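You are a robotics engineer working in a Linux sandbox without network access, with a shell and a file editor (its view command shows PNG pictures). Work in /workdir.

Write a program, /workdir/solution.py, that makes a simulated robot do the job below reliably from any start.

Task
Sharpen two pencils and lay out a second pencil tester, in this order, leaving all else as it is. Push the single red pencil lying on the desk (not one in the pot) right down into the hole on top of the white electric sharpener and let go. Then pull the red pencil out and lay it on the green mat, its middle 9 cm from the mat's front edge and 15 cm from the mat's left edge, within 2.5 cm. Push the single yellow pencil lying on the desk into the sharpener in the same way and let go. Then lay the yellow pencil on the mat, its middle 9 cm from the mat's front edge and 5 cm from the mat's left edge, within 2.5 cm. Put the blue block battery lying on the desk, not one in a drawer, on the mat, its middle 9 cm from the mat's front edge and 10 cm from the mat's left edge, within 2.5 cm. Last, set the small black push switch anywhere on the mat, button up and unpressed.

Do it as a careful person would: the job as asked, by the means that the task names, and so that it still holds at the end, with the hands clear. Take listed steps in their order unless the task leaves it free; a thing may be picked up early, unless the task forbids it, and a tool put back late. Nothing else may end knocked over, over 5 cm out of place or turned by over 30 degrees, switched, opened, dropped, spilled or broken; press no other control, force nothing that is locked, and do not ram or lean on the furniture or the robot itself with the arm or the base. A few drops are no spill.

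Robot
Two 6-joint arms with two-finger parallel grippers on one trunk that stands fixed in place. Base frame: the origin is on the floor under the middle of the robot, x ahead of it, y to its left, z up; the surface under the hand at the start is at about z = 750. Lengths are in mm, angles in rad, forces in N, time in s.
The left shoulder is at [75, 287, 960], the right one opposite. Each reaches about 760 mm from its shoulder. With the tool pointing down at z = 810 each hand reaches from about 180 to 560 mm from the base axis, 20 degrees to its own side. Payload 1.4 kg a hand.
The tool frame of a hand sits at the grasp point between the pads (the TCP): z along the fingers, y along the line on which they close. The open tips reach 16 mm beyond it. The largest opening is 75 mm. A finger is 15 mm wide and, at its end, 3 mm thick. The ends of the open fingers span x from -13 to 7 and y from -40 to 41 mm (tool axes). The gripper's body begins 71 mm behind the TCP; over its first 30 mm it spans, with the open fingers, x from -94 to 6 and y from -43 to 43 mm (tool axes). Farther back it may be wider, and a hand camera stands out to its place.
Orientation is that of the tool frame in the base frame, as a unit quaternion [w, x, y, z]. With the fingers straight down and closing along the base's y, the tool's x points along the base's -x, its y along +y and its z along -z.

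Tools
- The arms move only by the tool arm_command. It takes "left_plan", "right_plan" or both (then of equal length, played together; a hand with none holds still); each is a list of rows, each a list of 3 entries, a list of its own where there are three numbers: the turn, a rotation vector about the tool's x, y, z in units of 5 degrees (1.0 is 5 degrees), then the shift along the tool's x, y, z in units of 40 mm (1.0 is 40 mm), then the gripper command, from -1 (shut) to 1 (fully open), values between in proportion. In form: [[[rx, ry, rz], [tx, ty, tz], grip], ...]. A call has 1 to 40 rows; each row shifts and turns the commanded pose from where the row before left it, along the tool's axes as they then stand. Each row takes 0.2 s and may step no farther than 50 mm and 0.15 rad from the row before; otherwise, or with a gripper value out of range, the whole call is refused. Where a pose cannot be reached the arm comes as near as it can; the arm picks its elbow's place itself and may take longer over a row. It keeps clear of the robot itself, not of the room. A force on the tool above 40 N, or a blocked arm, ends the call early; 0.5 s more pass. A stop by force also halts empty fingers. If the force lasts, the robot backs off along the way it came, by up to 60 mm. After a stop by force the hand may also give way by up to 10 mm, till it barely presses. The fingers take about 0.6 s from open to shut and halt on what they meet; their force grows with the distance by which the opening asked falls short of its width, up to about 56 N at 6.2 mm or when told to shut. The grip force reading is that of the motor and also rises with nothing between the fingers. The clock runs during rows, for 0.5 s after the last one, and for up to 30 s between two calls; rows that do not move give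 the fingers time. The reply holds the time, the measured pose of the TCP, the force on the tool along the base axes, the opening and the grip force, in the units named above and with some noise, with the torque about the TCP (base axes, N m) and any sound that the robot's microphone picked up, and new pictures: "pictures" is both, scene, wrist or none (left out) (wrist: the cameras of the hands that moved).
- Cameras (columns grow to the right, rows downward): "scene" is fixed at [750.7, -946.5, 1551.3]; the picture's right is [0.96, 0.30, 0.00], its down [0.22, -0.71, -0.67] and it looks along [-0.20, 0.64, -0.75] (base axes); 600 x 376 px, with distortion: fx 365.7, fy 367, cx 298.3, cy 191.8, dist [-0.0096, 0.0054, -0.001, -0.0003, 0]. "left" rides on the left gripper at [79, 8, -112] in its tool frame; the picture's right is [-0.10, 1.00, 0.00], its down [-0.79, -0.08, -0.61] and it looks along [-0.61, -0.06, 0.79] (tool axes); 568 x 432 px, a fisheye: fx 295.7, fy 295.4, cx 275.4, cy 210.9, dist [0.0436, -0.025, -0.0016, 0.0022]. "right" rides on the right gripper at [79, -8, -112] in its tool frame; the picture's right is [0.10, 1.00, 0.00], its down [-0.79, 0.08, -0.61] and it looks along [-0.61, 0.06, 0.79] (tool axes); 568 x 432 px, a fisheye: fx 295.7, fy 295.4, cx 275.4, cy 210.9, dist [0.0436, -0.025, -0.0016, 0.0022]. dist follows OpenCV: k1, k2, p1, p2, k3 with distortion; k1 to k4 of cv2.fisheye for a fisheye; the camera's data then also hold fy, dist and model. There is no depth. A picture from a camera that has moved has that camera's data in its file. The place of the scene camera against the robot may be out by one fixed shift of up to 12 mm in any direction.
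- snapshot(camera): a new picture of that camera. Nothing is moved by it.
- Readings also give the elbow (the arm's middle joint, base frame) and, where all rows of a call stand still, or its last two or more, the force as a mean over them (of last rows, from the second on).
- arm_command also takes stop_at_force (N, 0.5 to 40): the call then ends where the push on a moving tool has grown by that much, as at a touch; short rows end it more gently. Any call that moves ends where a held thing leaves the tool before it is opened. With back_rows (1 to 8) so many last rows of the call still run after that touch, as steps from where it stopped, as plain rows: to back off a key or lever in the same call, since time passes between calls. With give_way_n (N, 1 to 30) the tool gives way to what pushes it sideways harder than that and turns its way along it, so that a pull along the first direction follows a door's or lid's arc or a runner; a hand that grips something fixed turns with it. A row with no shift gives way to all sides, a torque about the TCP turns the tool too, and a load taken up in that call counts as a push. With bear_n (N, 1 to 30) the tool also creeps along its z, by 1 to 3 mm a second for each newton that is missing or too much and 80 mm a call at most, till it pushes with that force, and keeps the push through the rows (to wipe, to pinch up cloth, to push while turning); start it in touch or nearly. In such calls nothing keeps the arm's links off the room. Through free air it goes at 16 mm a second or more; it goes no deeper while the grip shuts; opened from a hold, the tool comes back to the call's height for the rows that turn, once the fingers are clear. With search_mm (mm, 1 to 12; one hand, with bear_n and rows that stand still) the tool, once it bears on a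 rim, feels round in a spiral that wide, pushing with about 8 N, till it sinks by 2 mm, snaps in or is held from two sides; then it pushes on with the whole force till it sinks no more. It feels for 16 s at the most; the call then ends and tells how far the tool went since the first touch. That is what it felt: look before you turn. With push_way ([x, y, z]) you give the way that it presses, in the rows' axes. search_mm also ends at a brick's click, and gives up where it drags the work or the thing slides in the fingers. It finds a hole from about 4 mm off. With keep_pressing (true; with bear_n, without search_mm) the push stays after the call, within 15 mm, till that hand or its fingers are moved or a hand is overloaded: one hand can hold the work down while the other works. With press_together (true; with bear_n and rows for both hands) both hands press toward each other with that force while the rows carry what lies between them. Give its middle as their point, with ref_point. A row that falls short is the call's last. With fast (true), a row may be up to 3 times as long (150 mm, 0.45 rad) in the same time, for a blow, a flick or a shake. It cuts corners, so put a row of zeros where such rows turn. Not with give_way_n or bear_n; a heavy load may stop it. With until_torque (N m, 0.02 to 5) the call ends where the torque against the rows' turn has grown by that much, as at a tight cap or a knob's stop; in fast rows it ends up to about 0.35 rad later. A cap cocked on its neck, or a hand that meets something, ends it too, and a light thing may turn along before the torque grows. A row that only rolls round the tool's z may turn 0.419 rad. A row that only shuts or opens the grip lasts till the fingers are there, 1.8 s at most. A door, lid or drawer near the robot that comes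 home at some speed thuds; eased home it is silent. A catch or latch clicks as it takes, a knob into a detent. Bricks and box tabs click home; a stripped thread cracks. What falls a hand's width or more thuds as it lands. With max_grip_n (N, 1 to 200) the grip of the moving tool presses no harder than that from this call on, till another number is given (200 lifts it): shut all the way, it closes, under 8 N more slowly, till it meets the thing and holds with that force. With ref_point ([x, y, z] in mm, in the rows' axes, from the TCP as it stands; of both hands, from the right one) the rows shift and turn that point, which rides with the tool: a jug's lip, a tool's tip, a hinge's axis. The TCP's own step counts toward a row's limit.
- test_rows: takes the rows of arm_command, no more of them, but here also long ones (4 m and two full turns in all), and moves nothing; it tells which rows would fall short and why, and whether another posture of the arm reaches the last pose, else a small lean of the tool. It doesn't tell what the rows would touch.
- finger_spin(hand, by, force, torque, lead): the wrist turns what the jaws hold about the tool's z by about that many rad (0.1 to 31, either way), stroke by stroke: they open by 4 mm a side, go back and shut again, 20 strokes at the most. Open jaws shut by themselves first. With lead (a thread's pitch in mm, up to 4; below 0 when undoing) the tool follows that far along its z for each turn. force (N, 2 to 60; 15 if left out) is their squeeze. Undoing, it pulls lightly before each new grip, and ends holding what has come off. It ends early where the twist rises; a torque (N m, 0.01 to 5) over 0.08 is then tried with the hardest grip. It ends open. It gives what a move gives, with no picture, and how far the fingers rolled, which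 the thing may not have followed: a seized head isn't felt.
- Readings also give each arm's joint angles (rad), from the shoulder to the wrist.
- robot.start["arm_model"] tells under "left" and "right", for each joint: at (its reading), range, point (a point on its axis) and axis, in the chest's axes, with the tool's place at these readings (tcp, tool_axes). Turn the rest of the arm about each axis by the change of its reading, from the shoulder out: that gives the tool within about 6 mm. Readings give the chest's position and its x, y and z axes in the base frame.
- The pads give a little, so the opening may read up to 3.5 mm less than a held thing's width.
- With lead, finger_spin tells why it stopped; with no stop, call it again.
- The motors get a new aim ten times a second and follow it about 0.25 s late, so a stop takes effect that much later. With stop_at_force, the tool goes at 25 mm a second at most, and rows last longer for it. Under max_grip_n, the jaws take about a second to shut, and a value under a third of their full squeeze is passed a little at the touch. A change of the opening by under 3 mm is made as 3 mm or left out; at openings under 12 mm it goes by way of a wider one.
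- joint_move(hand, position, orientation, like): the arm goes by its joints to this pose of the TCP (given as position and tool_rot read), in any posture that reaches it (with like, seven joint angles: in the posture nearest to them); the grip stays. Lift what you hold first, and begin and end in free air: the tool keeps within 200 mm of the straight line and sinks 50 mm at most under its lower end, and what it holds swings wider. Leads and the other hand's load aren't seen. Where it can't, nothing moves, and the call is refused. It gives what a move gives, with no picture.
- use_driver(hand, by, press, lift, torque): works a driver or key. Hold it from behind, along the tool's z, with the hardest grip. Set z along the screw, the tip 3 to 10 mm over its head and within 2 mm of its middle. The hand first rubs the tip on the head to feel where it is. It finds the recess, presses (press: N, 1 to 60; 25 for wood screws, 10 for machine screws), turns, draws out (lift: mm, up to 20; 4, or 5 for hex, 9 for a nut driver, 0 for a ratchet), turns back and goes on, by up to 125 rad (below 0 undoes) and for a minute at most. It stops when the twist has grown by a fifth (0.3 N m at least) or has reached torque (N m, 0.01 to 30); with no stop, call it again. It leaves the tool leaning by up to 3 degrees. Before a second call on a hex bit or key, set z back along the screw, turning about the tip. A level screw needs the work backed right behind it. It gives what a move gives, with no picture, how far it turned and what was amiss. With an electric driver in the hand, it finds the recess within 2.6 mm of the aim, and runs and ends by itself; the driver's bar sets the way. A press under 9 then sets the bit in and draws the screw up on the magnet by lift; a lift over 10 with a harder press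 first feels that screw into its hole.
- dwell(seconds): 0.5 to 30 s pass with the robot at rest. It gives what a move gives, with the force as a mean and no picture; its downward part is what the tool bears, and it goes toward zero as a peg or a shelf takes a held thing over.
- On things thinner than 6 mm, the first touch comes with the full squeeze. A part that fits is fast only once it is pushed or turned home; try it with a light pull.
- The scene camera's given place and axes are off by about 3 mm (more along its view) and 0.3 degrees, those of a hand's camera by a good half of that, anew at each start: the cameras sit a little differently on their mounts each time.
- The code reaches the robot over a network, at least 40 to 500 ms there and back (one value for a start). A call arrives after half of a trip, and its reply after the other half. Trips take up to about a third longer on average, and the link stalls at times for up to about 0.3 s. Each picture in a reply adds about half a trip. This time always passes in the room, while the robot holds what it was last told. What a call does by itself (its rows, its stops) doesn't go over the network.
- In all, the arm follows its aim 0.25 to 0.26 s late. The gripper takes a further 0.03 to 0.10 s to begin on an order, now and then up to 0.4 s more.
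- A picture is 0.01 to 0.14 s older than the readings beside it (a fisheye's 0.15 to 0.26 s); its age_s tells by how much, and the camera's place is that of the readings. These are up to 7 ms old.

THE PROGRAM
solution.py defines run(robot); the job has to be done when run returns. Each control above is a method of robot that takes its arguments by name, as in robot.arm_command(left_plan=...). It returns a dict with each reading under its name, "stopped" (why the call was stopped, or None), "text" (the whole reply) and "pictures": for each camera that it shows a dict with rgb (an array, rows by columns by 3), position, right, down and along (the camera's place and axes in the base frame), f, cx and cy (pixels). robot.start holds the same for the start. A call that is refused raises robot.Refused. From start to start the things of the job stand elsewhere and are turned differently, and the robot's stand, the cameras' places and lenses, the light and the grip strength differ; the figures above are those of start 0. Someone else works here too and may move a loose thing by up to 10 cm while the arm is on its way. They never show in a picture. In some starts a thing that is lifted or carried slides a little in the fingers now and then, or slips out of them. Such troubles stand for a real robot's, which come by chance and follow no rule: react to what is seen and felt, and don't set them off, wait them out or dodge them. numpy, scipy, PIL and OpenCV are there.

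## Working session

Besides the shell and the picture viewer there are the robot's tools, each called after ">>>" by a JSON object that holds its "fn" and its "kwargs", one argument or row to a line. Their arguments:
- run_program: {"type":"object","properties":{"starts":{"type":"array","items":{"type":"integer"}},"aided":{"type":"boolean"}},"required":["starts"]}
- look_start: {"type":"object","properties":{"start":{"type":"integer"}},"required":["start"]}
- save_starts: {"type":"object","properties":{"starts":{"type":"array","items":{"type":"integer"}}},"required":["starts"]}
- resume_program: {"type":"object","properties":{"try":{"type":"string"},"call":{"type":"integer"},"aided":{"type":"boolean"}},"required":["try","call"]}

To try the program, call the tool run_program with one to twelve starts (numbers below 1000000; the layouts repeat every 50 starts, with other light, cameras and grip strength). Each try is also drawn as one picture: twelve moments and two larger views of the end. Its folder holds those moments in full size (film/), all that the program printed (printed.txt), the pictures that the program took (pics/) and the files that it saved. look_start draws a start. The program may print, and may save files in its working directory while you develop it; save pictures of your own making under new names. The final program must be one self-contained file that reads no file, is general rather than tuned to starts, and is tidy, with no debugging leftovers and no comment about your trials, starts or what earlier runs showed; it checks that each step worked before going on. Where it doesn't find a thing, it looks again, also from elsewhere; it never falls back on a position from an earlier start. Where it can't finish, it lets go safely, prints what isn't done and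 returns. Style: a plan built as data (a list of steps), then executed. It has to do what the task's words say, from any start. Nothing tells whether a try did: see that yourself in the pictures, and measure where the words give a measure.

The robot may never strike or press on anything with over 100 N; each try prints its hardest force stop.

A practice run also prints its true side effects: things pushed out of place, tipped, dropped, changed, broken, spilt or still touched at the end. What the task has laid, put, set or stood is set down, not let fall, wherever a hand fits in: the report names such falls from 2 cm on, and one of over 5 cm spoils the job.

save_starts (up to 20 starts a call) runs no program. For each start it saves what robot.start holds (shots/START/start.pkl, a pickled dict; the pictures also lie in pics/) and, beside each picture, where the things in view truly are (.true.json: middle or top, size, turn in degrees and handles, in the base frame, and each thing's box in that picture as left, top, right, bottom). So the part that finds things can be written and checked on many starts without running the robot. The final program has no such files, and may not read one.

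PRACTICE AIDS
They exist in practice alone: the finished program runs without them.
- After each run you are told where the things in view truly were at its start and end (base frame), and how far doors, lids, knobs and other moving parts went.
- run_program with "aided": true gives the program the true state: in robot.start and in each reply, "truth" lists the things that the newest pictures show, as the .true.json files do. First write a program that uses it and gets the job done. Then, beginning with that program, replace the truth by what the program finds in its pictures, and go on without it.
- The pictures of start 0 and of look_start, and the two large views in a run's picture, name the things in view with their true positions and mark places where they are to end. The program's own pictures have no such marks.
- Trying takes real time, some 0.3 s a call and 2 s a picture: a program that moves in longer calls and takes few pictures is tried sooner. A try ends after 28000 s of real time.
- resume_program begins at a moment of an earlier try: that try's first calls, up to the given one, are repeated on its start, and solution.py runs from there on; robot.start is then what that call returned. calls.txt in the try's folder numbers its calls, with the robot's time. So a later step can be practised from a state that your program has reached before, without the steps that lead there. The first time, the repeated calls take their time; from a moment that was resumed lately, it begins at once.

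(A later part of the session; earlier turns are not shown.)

View /workdir/dev/m.png

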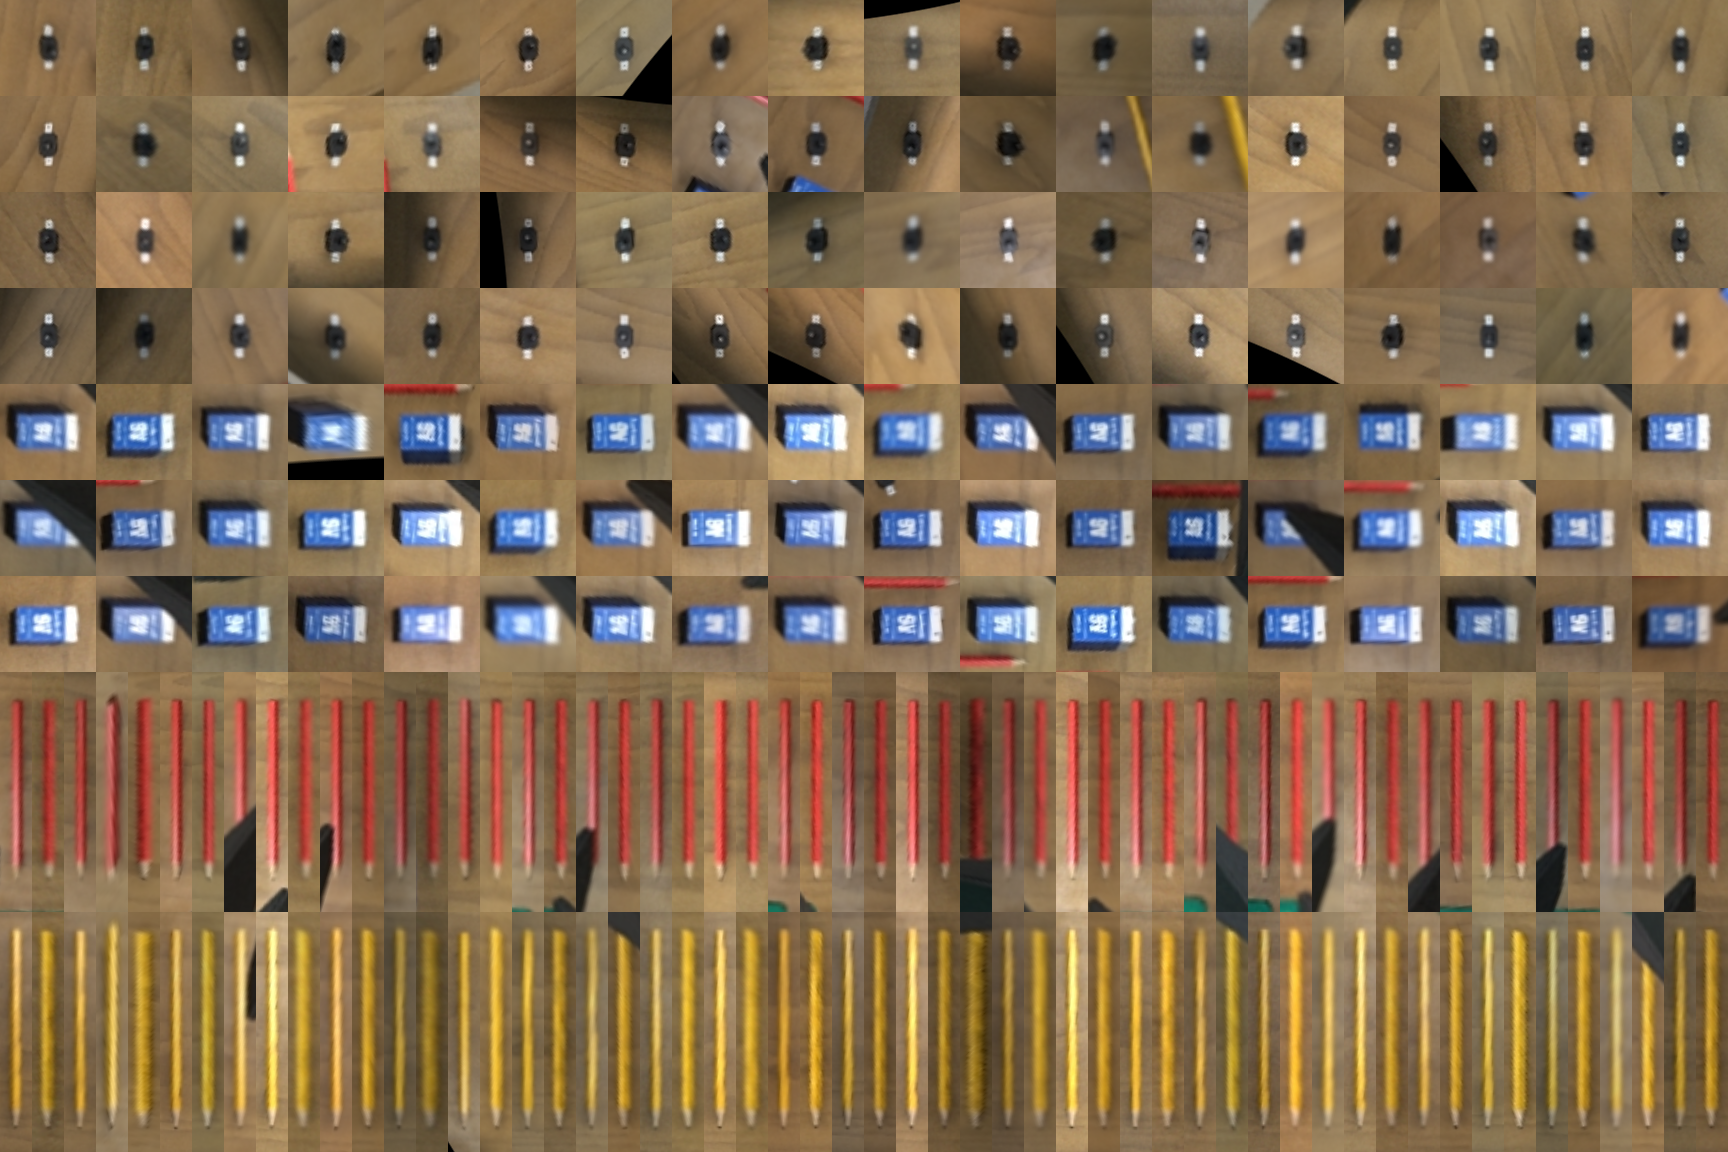

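```bash
cd /workdir; ls -la . src dev runs | head -100; cat src/a_base.py src/b_view.py
```

```text
.:
total 64
drwxr-xr-x  8 agent agent  4096 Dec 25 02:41 .
drwxr-xr-x 22 root  root   4096 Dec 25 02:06 ..
drwxr-xr-x  2 agent agent  4096 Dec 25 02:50 dev
drwxr-xr-x  2 agent agent  4096 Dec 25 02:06 pics
drwxr-xr-x  6 agent agent  4096 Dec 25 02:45 runs
drwxr-xr-x 52 agent agent  4096 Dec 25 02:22 shots
-rw-r--r--  1 agent agent 31593 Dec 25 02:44 solution.py
drwxr-xr-x  2 agent agent  4096 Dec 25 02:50 src
drwxr-xr-x  3 agent agent  4096 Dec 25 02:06 start0

dev:
total 2904
drwxr-xr-x 2 agent agent    4096 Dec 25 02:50 .
drwxr-xr-x 8 agent agent    4096 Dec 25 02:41 ..
-rw-r--r-- 1 agent agent     605 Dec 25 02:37 beam.py
-rw-r--r-- 1 agent agent  115373 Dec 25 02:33 cal0.pkl
-rw-r--r-- 1 agent agent    2003 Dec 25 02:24 common.py
-rw-r--r-- 1 agent agent    1483 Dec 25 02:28 exp1.py
-rw-r--r-- 1 agent agent    1036 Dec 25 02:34 exp2.py
-rw-r--r-- 1 agent agent    6184 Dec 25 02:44 exp3.py
-rw-r--r-- 1 agent agent    2219 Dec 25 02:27 kin.py
-rw-r--r-- 1 agent agent    1883 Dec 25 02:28 lib0.py
-rw-r--r-- 1 agent agent 2743081 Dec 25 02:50 m.png
-rw-r--r-- 1 agent agent    1669 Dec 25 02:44 mock.py
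-rw-r--r-- 1 agent agent     506 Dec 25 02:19 mont.py
-rw-r--r-- 1 agent agent     544 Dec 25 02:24 over.py
-rw-r--r-- 1 agent agent     491 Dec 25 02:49 pics.py
-rw-r--r-- 1 agent agent   14243 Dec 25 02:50 poses.pkl
-rw-r--r-- 1 agent agent    1513 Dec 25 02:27 reach.py
-rw-r--r-- 1 agent agent     509 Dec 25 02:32 rect.py
-rw-r--r-- 1 agent agent    1152 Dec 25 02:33 t1.py
-rw-r--r-- 1 agent agent    1269 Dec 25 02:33 t2.py
-rw-r--r-- 1 agent agent    2018 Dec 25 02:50 t3.py
-rw-r--r-- 1 agent agent     698 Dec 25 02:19 tab.py
-rw-r--r-- 1 agent agent     517 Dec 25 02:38 tri.py
-rw-r--r-- 1 agent agent    5036 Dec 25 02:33 vis0.py

runs:
total 24
drwxr-xr-x 6 agent agent 4096 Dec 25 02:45 .
drwxr-xr-x 8 agent agent 4096 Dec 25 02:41 ..
drwxr-xr-x 4 agent agent 4096 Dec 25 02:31 004_start0
drwxr-xr-x 4 agent agent 4096 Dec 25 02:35 005_start5
drwxr-xr-x 4 agent agent 4096 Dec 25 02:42 006_start0
drwxr-xr-x 4 agent agent 4096 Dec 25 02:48 007_start0

src:
total 48
drwxr-xr-x 2 agent agent 4096 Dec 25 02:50 .
drwxr-xr-x 8 agent agent 4096 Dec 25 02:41 ..
-rw-r--r-- 1 agent agent 2055 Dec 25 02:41 a_base.py
-rw-r--r-- 1 agent agent 8676 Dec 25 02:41 b_view.py
-rw-r--r-- 1 agent agent 1609 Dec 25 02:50 c0_mat.py
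-rw-r--r-- 1 agent agent 8980 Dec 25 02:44 d_arm.py
-rw-r--r-- 1 agent agent 5698 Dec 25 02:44 e_room.py
import itertools

import cv2
import numpy as np
from scipy import ndimage
from scipy.optimize import least_squares
from scipy.spatial.transform import Rotation

DESK_Z, MAT_Z = 750.0, 753.0
MAT_DEPTH, MAT_WIDTH, MAT_GRID, MAT_BORDER = 450.0, 600.0, 50.0, 10.0
HOLE_Z, HOLE_DEPTH, RING_RADIUS = 847.0, 37.0, 10.0
UP = np.array([0.0, 0.0, 1.0])


class Trouble(Exception):
    """A step did not work out."""


# ---------------------------------------------------------------- geometry

def unit(v):
    return v / (np.linalg.norm(v, axis=-1, keepdims=True) + 1e-12)


def turn(vector):
    return cv2.Rodrigues(np.asarray(vector, float))[0]


def turn_of(matrix):
    return Rotation.from_matrix(matrix).as_rotvec()


def level(angle):
    """The level unit vector with this bearing."""
    return np.array([np.cos(angle), np.sin(angle), 0.0])


def bearing(v):
    return np.arctan2(v[1], v[0])


def wrap(angle):
    return (angle + np.pi) % (2 * np.pi) - np.pi


def pose(rotation, position):
    frame = np.eye(4)
    frame[:3, :3], frame[:3, 3] = rotation, position
    return frame


def apply(frame, points):
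    return np.asarray(points, float) @ frame[:3, :3].T + frame[:3, 3]


def undo(frame, points):
    return (np.asarray(points, float) - frame[:3, 3]) @ frame[:3, :3]


def shifted(frame, by):
    return pose(frame[:3, :3], frame[:3, 3] + by)


def pose_with(rotation, tool_point, place):
    """The tool pose of this rotation that brings a point of the tool to a place."""
    return pose(rotation, place - rotation @ tool_point)


def between(a, b, part):
    return pose(a[:3, :3] @ turn(part * turn_of(a[:3, :3].T @ b[:3, :3])),
                a[:3, 3] + part * (b[:3, 3] - a[:3, 3]))


def difference(a, b):
    """Shift and turn from pose a to pose b, in base axes."""
    return b[:3, 3] - a[:3, 3], turn_of(b[:3, :3] @ a[:3, :3].T)


def box_distance(points, low, high):
    out = np.maximum(np.subtract(low, points), np.subtract(points, high))
    return np.linalg.norm(np.maximum(out, 0), axis=-1) + np.minimum(out.max(-1), 0)


# ---------------------------------------------------------------- pictures

def sample(image, pixels):
    return ndimage.map_coordinates(image, [pixels[..., 1], pixels[..., 0]], order=1, mode="nearest")


def hsv_of(rgb):
    """Hue in degrees, saturation and value from 0 to 1."""
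    return cv2.split(cv2.cvtColor(rgb.astype(np.float32) / 255, cv2.COLOR_RGB2HSV))


class View:
    """A picture with its lens and the best known pose of its camera."""

    def __init__(self, picture):
        self.rgb = np.ascontiguousarray(picture["rgb"])
        self.fisheye = picture.get("model") == "fisheye"
        self.focal = np.array([picture["f"], picture.get("fy", picture["f"])])
        self.centre = np.array([picture["cx"], picture["cy"]])
        self.dist = np.array(picture.get("dist", np.zeros(5)), float)
        u, _, vt = np.linalg.svd(np.array([picture["right"], picture["down"], picture["along"]]).T)
        self.pose = pose(u @ vt, picture["position"])

    def _stretch(self, square):
        """The lens's radial factor at a squared angle (fisheye) or squared tangent."""
        terms = self.dist[::-1] if self.fisheye else self.dist[[4, 1, 0]]
        return np.polyval([*terms, 1.0], square)

    def own_rays(self, pixels):
        flat = (np.asarray(pixels, float) - self.centre) / self.focal
        seen = np.linalg.norm(flat, axis=-1, keepdims=True) + 1e-9
        true = seen
        for _ in range(5):
            true = seen / self._stretch(true ** 2)
        angle = true if self.fisheye else np.arctan(true)
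        return np.concatenate([flat / seen * np.sin(angle), np.cos(angle)], axis=-1)

    def rays(self, pixels):
        return self.own_rays(pixels) @ self.pose[:3, :3].T

    def on_level(self, pixels, z):
        rays = self.rays(pixels)
        return self.pose[:3, 3] + rays * (self.pose[2, 3] - z) / np.maximum(-rays[..., 2:], 0.02)

    def project(self, points):
        own = undo(self.pose, points)
        side = np.linalg.norm(own[..., :2], axis=-1, keepdims=True) + 1e-9
        angle = np.minimum(np.arctan2(side, own[..., 2:]), 1.4 if self.fisheye else 1.1)
        true = angle if self.fisheye else np.tan(angle)
        return own[..., :2] / side * true * self._stretch(true ** 2) * self.focal + self.centre

    def colours(self, points):
        """The picture's colours at a grid of points, black outside it."""
        pixels = self.project(points).astype(np.float32)
        return cv2.remap(self.rgb, pixels, None, cv2.INTER_LINEAR).astype(np.float32)


# ---------------------------------------------------------------- the mat

def mat_marks(view):
    """Pixels and normals of the mat's outline against the wood, and of its yellow grid lines."""
    hue, sat, val = hsv_of(cv2.GaussianBlur(view.rgb, (0, 0), 0.8))
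    green = ((hue > 95) & (hue < 185) & (sat > 0.45) & (val > 0.14)).astype(np.uint8)
    green = cv2.morphologyEx(green, cv2.MORPH_CLOSE, np.ones((3, 3), np.uint8))
    green = cv2.morphologyEx(green, cv2.MORPH_OPEN, np.ones((5, 5), np.uint8))
    outlines = [c[:, 0] for c in cv2.findContours(green, cv2.RETR_EXTERNAL, cv2.CHAIN_APPROX_NONE)[0]
                if cv2.contourArea(c) > 300]
    if not outlines:
        return None
    r, g, b = cv2.split(view.rgb.astype(np.float32))

    edge = np.vstack(outlines)[::2].astype(float)
    slope = np.gradient(cv2.GaussianBlur(green.astype(np.float32), (0, 0), 2.5))
    outward = -unit(np.stack([sample(slope[1], edge), sample(slope[0], edge)], axis=1))
    wood = ((hue > 12) & (hue < 55) & (sat > 0.15) & (val > 0.17)).astype(np.float32)
    keep = np.all([sample(wood, edge + k * outward) > 0.9 for k in (4, 6, 8)], axis=0)
    keep &= np.all((edge > 4) & (edge < np.array(green.shape[::-1]) - 5), axis=1)
    edge, outward = edge[keep], outward[keep]
    across = edge[:, None] + outward[:, None] * np.arange(-4, 4.1, 0.5)[:, None]
    profile = sample(cv2.GaussianBlur(g - r, (0, 0), 0.6), across)
    inside = (profile - profile[:, -1:]) / (profile[:, :3].mean(1, keepdims=True) - profile[:, -1:] + 1e-6)
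    edge += outward * (np.clip(inside, 0, 1).sum(1, keepdims=True) / 2 - 4.25)

    yellow = (r - b) / (cv2.GaussianBlur(g, (0, 0), 3) + 10)
    dx, dy, xx, yy, xy = (ndimage.gaussian_filter(yellow, 1.3, order=order)
                          for order in ((0, 1), (1, 0), (0, 2), (2, 0), (1, 1)))
    ridge = np.hypot((xx - yy) / 2, xy) - (xx + yy) / 2
    angle = np.arctan2(*(cv2.GaussianBlur(m * ridge, (0, 0), 2.5) for m in (-2 * xy, yy - xx))) / 2
    offset = (dx * np.cos(angle) + dy * np.sin(angle)) / (ridge + 1e-9)
    inner = cv2.erode(green, np.ones((9, 9), np.uint8)) > 0
    rows, cols = np.nonzero(inner & (abs(offset) < 0.55) & (ridge > 0.008))
    best = np.argsort(-ridge[rows, cols])[:3000]
    rows, cols = rows[best], cols[best]
    normal = np.stack([np.cos(angle[rows, cols]), np.sin(angle[rows, cols])], axis=1)
    return edge, outward, np.stack([cols, rows], axis=1) + normal * offset[rows, cols, None], normal


class LineMarks:
    """Bits of straight lines on the mat, as rays and planes of sight in the camera's axes."""

    def __init__(self, view, pixels, normals):
        self.rays = view.own_rays(pixels)
        self.planes = unit(np.cross(self.rays, view.own_rays(pixels + normals @ [[0, 1], [-1, 0]])))
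        self.focal, self.index = view.focal[0], np.arange(len(pixels))
        self.axis = self.line = self.used = None

    def match(self, camera, nearest_line, reach, skew):
        """Pair each mark with the nearest line of the mat, for a camera pose in the mat's frame."""
        planes, rays = self.planes @ camera[:3, :3].T, self.rays @ camera[:3, :3].T
        self.axis = (abs(planes[:, 0]) < abs(planes[:, 1])).astype(int)
        at = camera[self.axis, 3] + rays[self.index, self.axis] * camera[2, 3] / np.maximum(-rays[:, 2], 0.05)
        self.line = nearest_line(at, self.axis)
        self.used = (abs(at - self.line) < reach) & (abs(planes[self.index, 1 - self.axis]) < skew)

    def skews(self, camera):
        return (self.planes @ camera[:3, :3].T)[self.index, 1 - self.axis][self.used]

    def gaps(self, camera):
        rays, away = self.rays @ camera[:3, :3].T, self.line - camera[self.axis, 3]
        gap = (rays[self.index, self.axis] * camera[2, 3] + rays[:, 2] * away) / np.hypot(camera[2, 3], away)
        return self.focal * gap[self.used]

    def support(self, camera, pixels):
        """How many marks fit lines of the one and of the other direction."""
        return np.bincount(self.axis[self.used][abs(self.gaps(camera)) < pixels], minlength=2)


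def nearest_edge(at, axis):
    span = np.array([MAT_DEPTH, -MAT_WIDTH])[axis]
    return np.where(at / span > 0.5, span, 0.0)


def nearest_grid_line(at, axis):
    first = np.array([MAT_BORDER, -MAT_BORDER])[axis]
    return first + MAT_GRID * np.round((at - first) / MAT_GRID)


def damped(residuals, scale):
    return 0.5 * np.sign(residuals) * np.sqrt(np.log1p((residuals / scale) ** 2))


def fit_to_mat(view, mat, rough):
    """The camera's pose as the mat's outline and grid give it, or None where too little of them shows.

    The mat's frame has its origin at the front left corner, x toward the back and y to the left.
    A rough first guess needs two edges in view, since the grid alone repeats.
    """
    marks = mat_marks(view)
    if marks is None or len(marks[2]) < 200:
        return None
    edges, grid = LineMarks(view, *marks[:2]), LineMarks(view, *marks[2:])
    guess, spread = np.linalg.inv(mat) @ view.pose, np.repeat([10, 0.07] if rough else [4, 0.02], 3)

    def camera(x):
        return pose(turn(x[3:]) @ guess[:3, :3], guess[:3, 3] + x[:3])

    def misfit(x, scale, by_direction):
        at = camera(x)
        lines = damped(grid.skews(at), 0.05) if by_direction else damped(grid.gaps(at), scale)
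        return np.r_[damped(edges.gaps(at), scale), lines, x / spread]

    x = np.zeros(6)
    stages = [(8, True, 70), (3, True, 20), (3, False, 20), (1.5, False, 20), (0.7, False, 10)]
    for scale, by_direction, reach in stages if rough else stages[1:]:
        edges.match(camera(x), nearest_edge, reach, 0.25)
        grid.match(camera(x), nearest_grid_line, MAT_GRID, 0.25 if by_direction else 0.12)
        fit = least_squares(misfit, x, x_scale=spread, max_nfev=15, args=(scale, by_direction))
        x = fit.x
    doubt = np.sqrt(np.diag(np.linalg.inv(fit.jac.T @ fit.jac)))
    lines = grid.support(camera(x), 1.0)
    sound = lines.min() > 60 and lines.sum() > 0.55 * grid.used.sum() and np.all(abs(x) < 3.5 * spread)
    if not sound or (rough and edges.support(camera(x), 1.5).min() < 12):
        return None
    return mat @ camera(x), doubt
```

```bash
cd /workdir; cat src/c0_mat.py src/d_arm.py
```

```text
def ground_grid(frame, xs, ys):
    """Points of a frame's own plane; rows run along its x, columns along its y."""
    x, y = np.meshgrid(xs, ys, indexing="ij")
    return apply(frame, np.stack([x, y, np.zeros_like(x)], axis=-1))


def find_mat(view):
    """The mat's frame: the rectangle that covers the most green and the least wood, or None."""
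    cell = 4.0
    span = np.arange(-700, 701, cell)
    hue, sat, val = hsv_of(view.colours(ground_grid(pose(np.eye(3), [550, 0, MAT_Z]), span, span)))
    green = (hue > 95) & (hue < 185) & (sat > 0.4) & (val > 0.14)
    wood = (hue > 12) & (hue < 55) & (sat > 0.15) & (val > 0.17)
    votes = (green - 1.0 * wood - 0.02).astype(np.float32)
    size, middle = (round(MAT_WIDTH / cell), round(MAT_DEPTH / cell)), (len(span) - 1) / 2

    def best_at(angle):
        twist = cv2.getRotationMatrix2D((middle, middle), -np.degrees(angle), 1)
        score = cv2.blur(cv2.warpAffine(votes, twist, votes.shape), size, borderType=cv2.BORDER_CONSTANT)
        row, col = np.unravel_index(score.argmax(), score.shape)
        return score[row, col], angle, np.array([span[row], span[col], 0]) - [cell / 2, cell / 2, 0]

    angle = max((best_at(a) for a in np.radians(np.arange(-90, 90, 3))), key=lambda b: b[0])[1]
    score, angle, at = max((best_at(angle + a) for a in np.radians(np.arange(-3, 3, 0.25))), key=lambda b: b[0])
    if score < 0.4:
        return None
    centre = turn(UP * angle) @ at + [550, 0, MAT_Z]
    angle += np.pi * (level(angle) @ centre < 0)
    return pose_with(turn(UP * angle), np.array([MAT_DEPTH / 2, -MAT_WIDTH / 2, 0]), centre)


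# ---------------------------------------------------------------- the arms

FINGERTIP = np.array([0.0, 0.0, 16.0])
FULL_OPENING = 75.0
FRICTION_LAG = np.radians([0.22, 0.45, 0.35, 0.3, 0.3, 0.15])

# How far the real arm may differ from its readings: joint zeros, base shift and turn,
# tool shift and turn, link lengths, and the sag of the three pitch joints.
ERROR_SPREAD = np.r_[[0.06] * 6, [7.0] * 3, [0.015] * 3, [1.2] * 3, [0.004] * 3, [1.5] * 3, [0.01] * 3]


class Arm:
    """One arm: its kinematics, what pictures have taught about its errors, and its moves."""

    def __init__(self, robot, side, readings):
        self.robot, self.side, self.readings = robot, side, readings
        model, real = robot.start["arm_model"][side], [0, 1, 3, 4, 5, 6]
        chest = np.array(robot.start["chest position"])
        points, q = np.array(model["point"])[real] + chest, np.array(model["at"])[real]
        self.range, self.sign = np.array(model["range"])[real], model["axis"][0][2]
        self.base = np.r_[points[0, :2], points[1, 2]]
        heading = turn(UP * self.sign * q[0])
        flat = (points - self.base) @ heading
        hand = np.array([np.sin(q[1:4].sum()), 0, np.cos(q[1:4].sum())])
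        upper, fore = flat[2] - flat[1], flat[3] - flat[2]
        self.shoulder, self.bend = flat[1, 0], q[1] + q[2] - np.arctan2(fore[0], fore[2])
        self.links = np.array([np.linalg.norm(upper), np.linalg.norm(fore), (flat[4] - flat[3]) @ hand])
        wrist = self.base + heading @ (flat[3] + self.links[2] * hand)
        self.tool = np.array(model["tool_axes"]) @ (model["tcp"] + chest - wrist)

        self.mount = np.linalg.inv(self.read_pose()) @ View(robot.start["pictures"][side]).pose
        self.errors, self.sightings = np.zeros(len(ERROR_SPREAD)), []
        self.aim, self.opening, self.load = self.joints(), self.width(), np.zeros((0, 3))

    # -- readings

    def read_pose(self):
        w, x, y, z = self.readings[self.side + "_tool_rot"]
        return pose(Rotation.from_quat([x, y, z, w]).as_matrix(), self.readings[self.side + "_position"])

    def joints(self):
        q = self.inverse(self.read_pose())
        read = np.array(self.readings[self.side + "_joint angles"])[[0, 1, 3, 4, 5, 6]]
        return read if q is None or abs(q - read).max() > 0.01 else q

    def width(self):
        return self.readings[self.side + "_gripper_width"]

    # -- kinematics

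    def chain(self, q, stretch=0.0):
        """Shoulder, elbow, wrist pitch and wrist centre, and the tool's pose."""
        pitch = np.array([q[1], q[1] + q[2] - self.bend, q[1] + q[2] + q[3]])
        out = level(self.sign * q[0])
        links = (self.links + stretch)[:, None] * (np.outer(np.sin(pitch), out) + np.outer(np.cos(pitch), UP))
        points = self.base + np.cumsum([self.shoulder * out, *links], axis=0)
        rotation = (turn(UP * self.sign * q[0]) @ turn([0, pitch[2], 0])
                    @ turn([self.sign * (q[4] - np.pi / 2), 0, 0]) @ turn(UP * self.sign * q[5]))
        return points, pose(rotation, points[3] + rotation @ self.tool)

    def inverse(self, tool):
        wrist = apply(tool, -self.tool) - self.base
        heading = bearing(wrist)
        m = turn(-UP * heading) @ tool[:3, :3]
        pitch = np.arctan2(m[0, 2], m[2, 2])
        upper, fore, hand = self.links
        out = np.hypot(*wrist[:2]) - self.shoulder - hand * np.sin(pitch)
        up = wrist[2] - hand * np.cos(pitch)
        cosine = (out ** 2 + up ** 2 - upper ** 2 - fore ** 2) / (2 * upper * fore)
        if abs(cosine) > 1:
            return None
        elbow = np.arccos(cosine)
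        lift = np.arctan2(out, up) - np.arctan2(fore * np.sin(elbow), upper + fore * cosine)
        return np.array([self.sign * heading, lift, elbow + self.bend, wrap(pitch - lift - elbow - self.bend),
                         np.pi / 2 - self.sign * np.arcsin(np.clip(m[1, 2], -1, 1)),
                         self.sign * np.arctan2(m[1, 0], m[1, 1])])

    def slack(self, q):
        """The angle left to the nearest joint limit or to a straight elbow."""
        if q is None:
            return -1.0
        return min((q - self.range[:, 0]).min(), (self.range[:, 1] - q).min(), q[2] - self.bend - 0.25)

    def true_pose(self, q=None, errors=None):
        q, e = self.joints() if q is None else q, self.errors if errors is None else errors
        reach = np.sin([q[1], q[1] + q[2] - self.bend, q[1] + q[2] + q[3]])
        load = np.array([[0.5, 0.35, 0.15], [0, 0.7, 0.3], [0, 0, 1]]) @ reach
        tool = self.chain(q + e[:6] + np.r_[0, e[21:] * load, 0, 0], e[18:21])[1]
        base = pose_with(turn(e[9:12]), self.base, self.base + e[6:9])
        return base @ tool @ pose(turn(e[15:18]), e[12:15])

    def joints_for(self, tool):
        """The joint readings at which the tool truly has this pose, or None."""
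        nominal, q = tool, self.inverse(tool)
        q = self.joints() if q is None else q - self.errors[:6]
        for _ in range(5):
            shift, twist = difference(self.true_pose(q), tool)
            if np.linalg.norm(shift) + 300 * np.linalg.norm(twist) < 0.15:
                break
            nominal = self.chain(q)[1]
            q = self.inverse(pose(turn(twist) @ nominal[:3, :3], nominal[:3, 3] + shift))
            if q is None:
                return None
        return q

    def learn(self, camera, doubt):
        """Fit the arm's errors to all camera poses that the mat has given."""
        self.sightings.append((self.joints(), camera, np.hypot(doubt, np.repeat([0.7, 0.002], 3))))

        def misfit(errors):
            gaps = [np.concatenate(difference(self.true_pose(q, errors) @ self.mount, seen)) / sigma
                    for q, seen, sigma in self.sightings]
            return np.r_[np.ravel(gaps), errors / ERROR_SPREAD]

        self.errors = least_squares(misfit, self.errors, x_scale=ERROR_SPREAD, loss="soft_l1", f_scale=2.0,
                                    max_nfev=8).x

    # -- moves

    def play(self, aims, step=30.0, rest=0, **options):
        """Send the aim through these joint vectors; False if the robot stopped short."""
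        poses = [self.chain(self.aim)[1]]
        for a, b in zip([self.aim, *aims], aims):
            for count in range(1, 200):
                part = [self.chain(q)[1] for q in np.linspace(a, b, count + 1)]
                gaps = [difference(*pair) for pair in zip(part, part[1:])]
                if all(np.linalg.norm(s) <= step and np.linalg.norm(t) <= 0.12 for s, t in gaps):
                    break
            poses += part[1:]
        poses += poses[-1:] * rest
        grip = float(np.clip(2 * self.opening / FULL_OPENING - 1, -1, 1))
        rows = [[(turn_of(a[:3, :3].T @ b[:3, :3]) / np.radians(5)).tolist(),
                 (undo(a, b[:3, 3]) / 40).tolist(), grip] for a, b in zip(poses, poses[1:])]
        for first in range(0, len(rows), 40):
            reply = self.robot.arm_command(**{self.side + "_plan": rows[first:first + 40]}, **options)
            self.readings.update(reply)
            if reply["stopped"]:
                print("stopped:", reply["stopped"])
                self.aim = self.joints()
                return False
        self.aim = np.array(aims[-1]) if aims else self.aim
        return True

    def set_opening(self, opening, **options):
        self.opening = opening
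        return self.play([], rest=2, **options)

    def follow(self, path, step=30.0, **options):
        """Move the joints along a path, leading each by what its friction holds back."""
        now = self.joints()
        lead, aims = self.aim - now, []
        for a, b in zip([now, *path], path):
            way = np.sign(b - a)
            ahead = way * np.clip(way * lead, FRICTION_LAG, 4 * FRICTION_LAG)
            lead = np.where(abs(b - a) > 0.0012, ahead, 0.8 * lead)
            aims.append(np.clip(b + lead, self.range[:, 0] + 0.01, self.range[:, 1] - 0.01))
        return self.play(aims, step, **options)

    def glide(self, goal, step=20.0, **options):
        """Move the tool in a straight line."""
        start = self.true_pose()
        shift, twist = difference(start, goal)
        count = int(max(np.linalg.norm(shift) / step, np.linalg.norm(twist) / 0.1)) + 1
        path = [self.joints_for(between(start, goal, (k + 1) / count)) for k in range(count)]
        if any(self.slack(q) < 0 for q in path):
            raise Trouble("a pose is out of reach")
        return self.follow(path, step + 10, **options)

    def settle(self, goal, point=FINGERTIP, within=(1.0, 1.0, 1.5), tries=6):
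        """Correct the pose until a point of the tool is as near to its place as asked, axis by axis."""
        for _ in range(tries):
            now = self.true_pose()
            miss = apply(goal, point) - apply(now, point)
            if np.all(abs(miss) < within) and np.linalg.norm(difference(now, goal)[1]) < 0.02:
                return True
            self.glide(goal)
        return False
```

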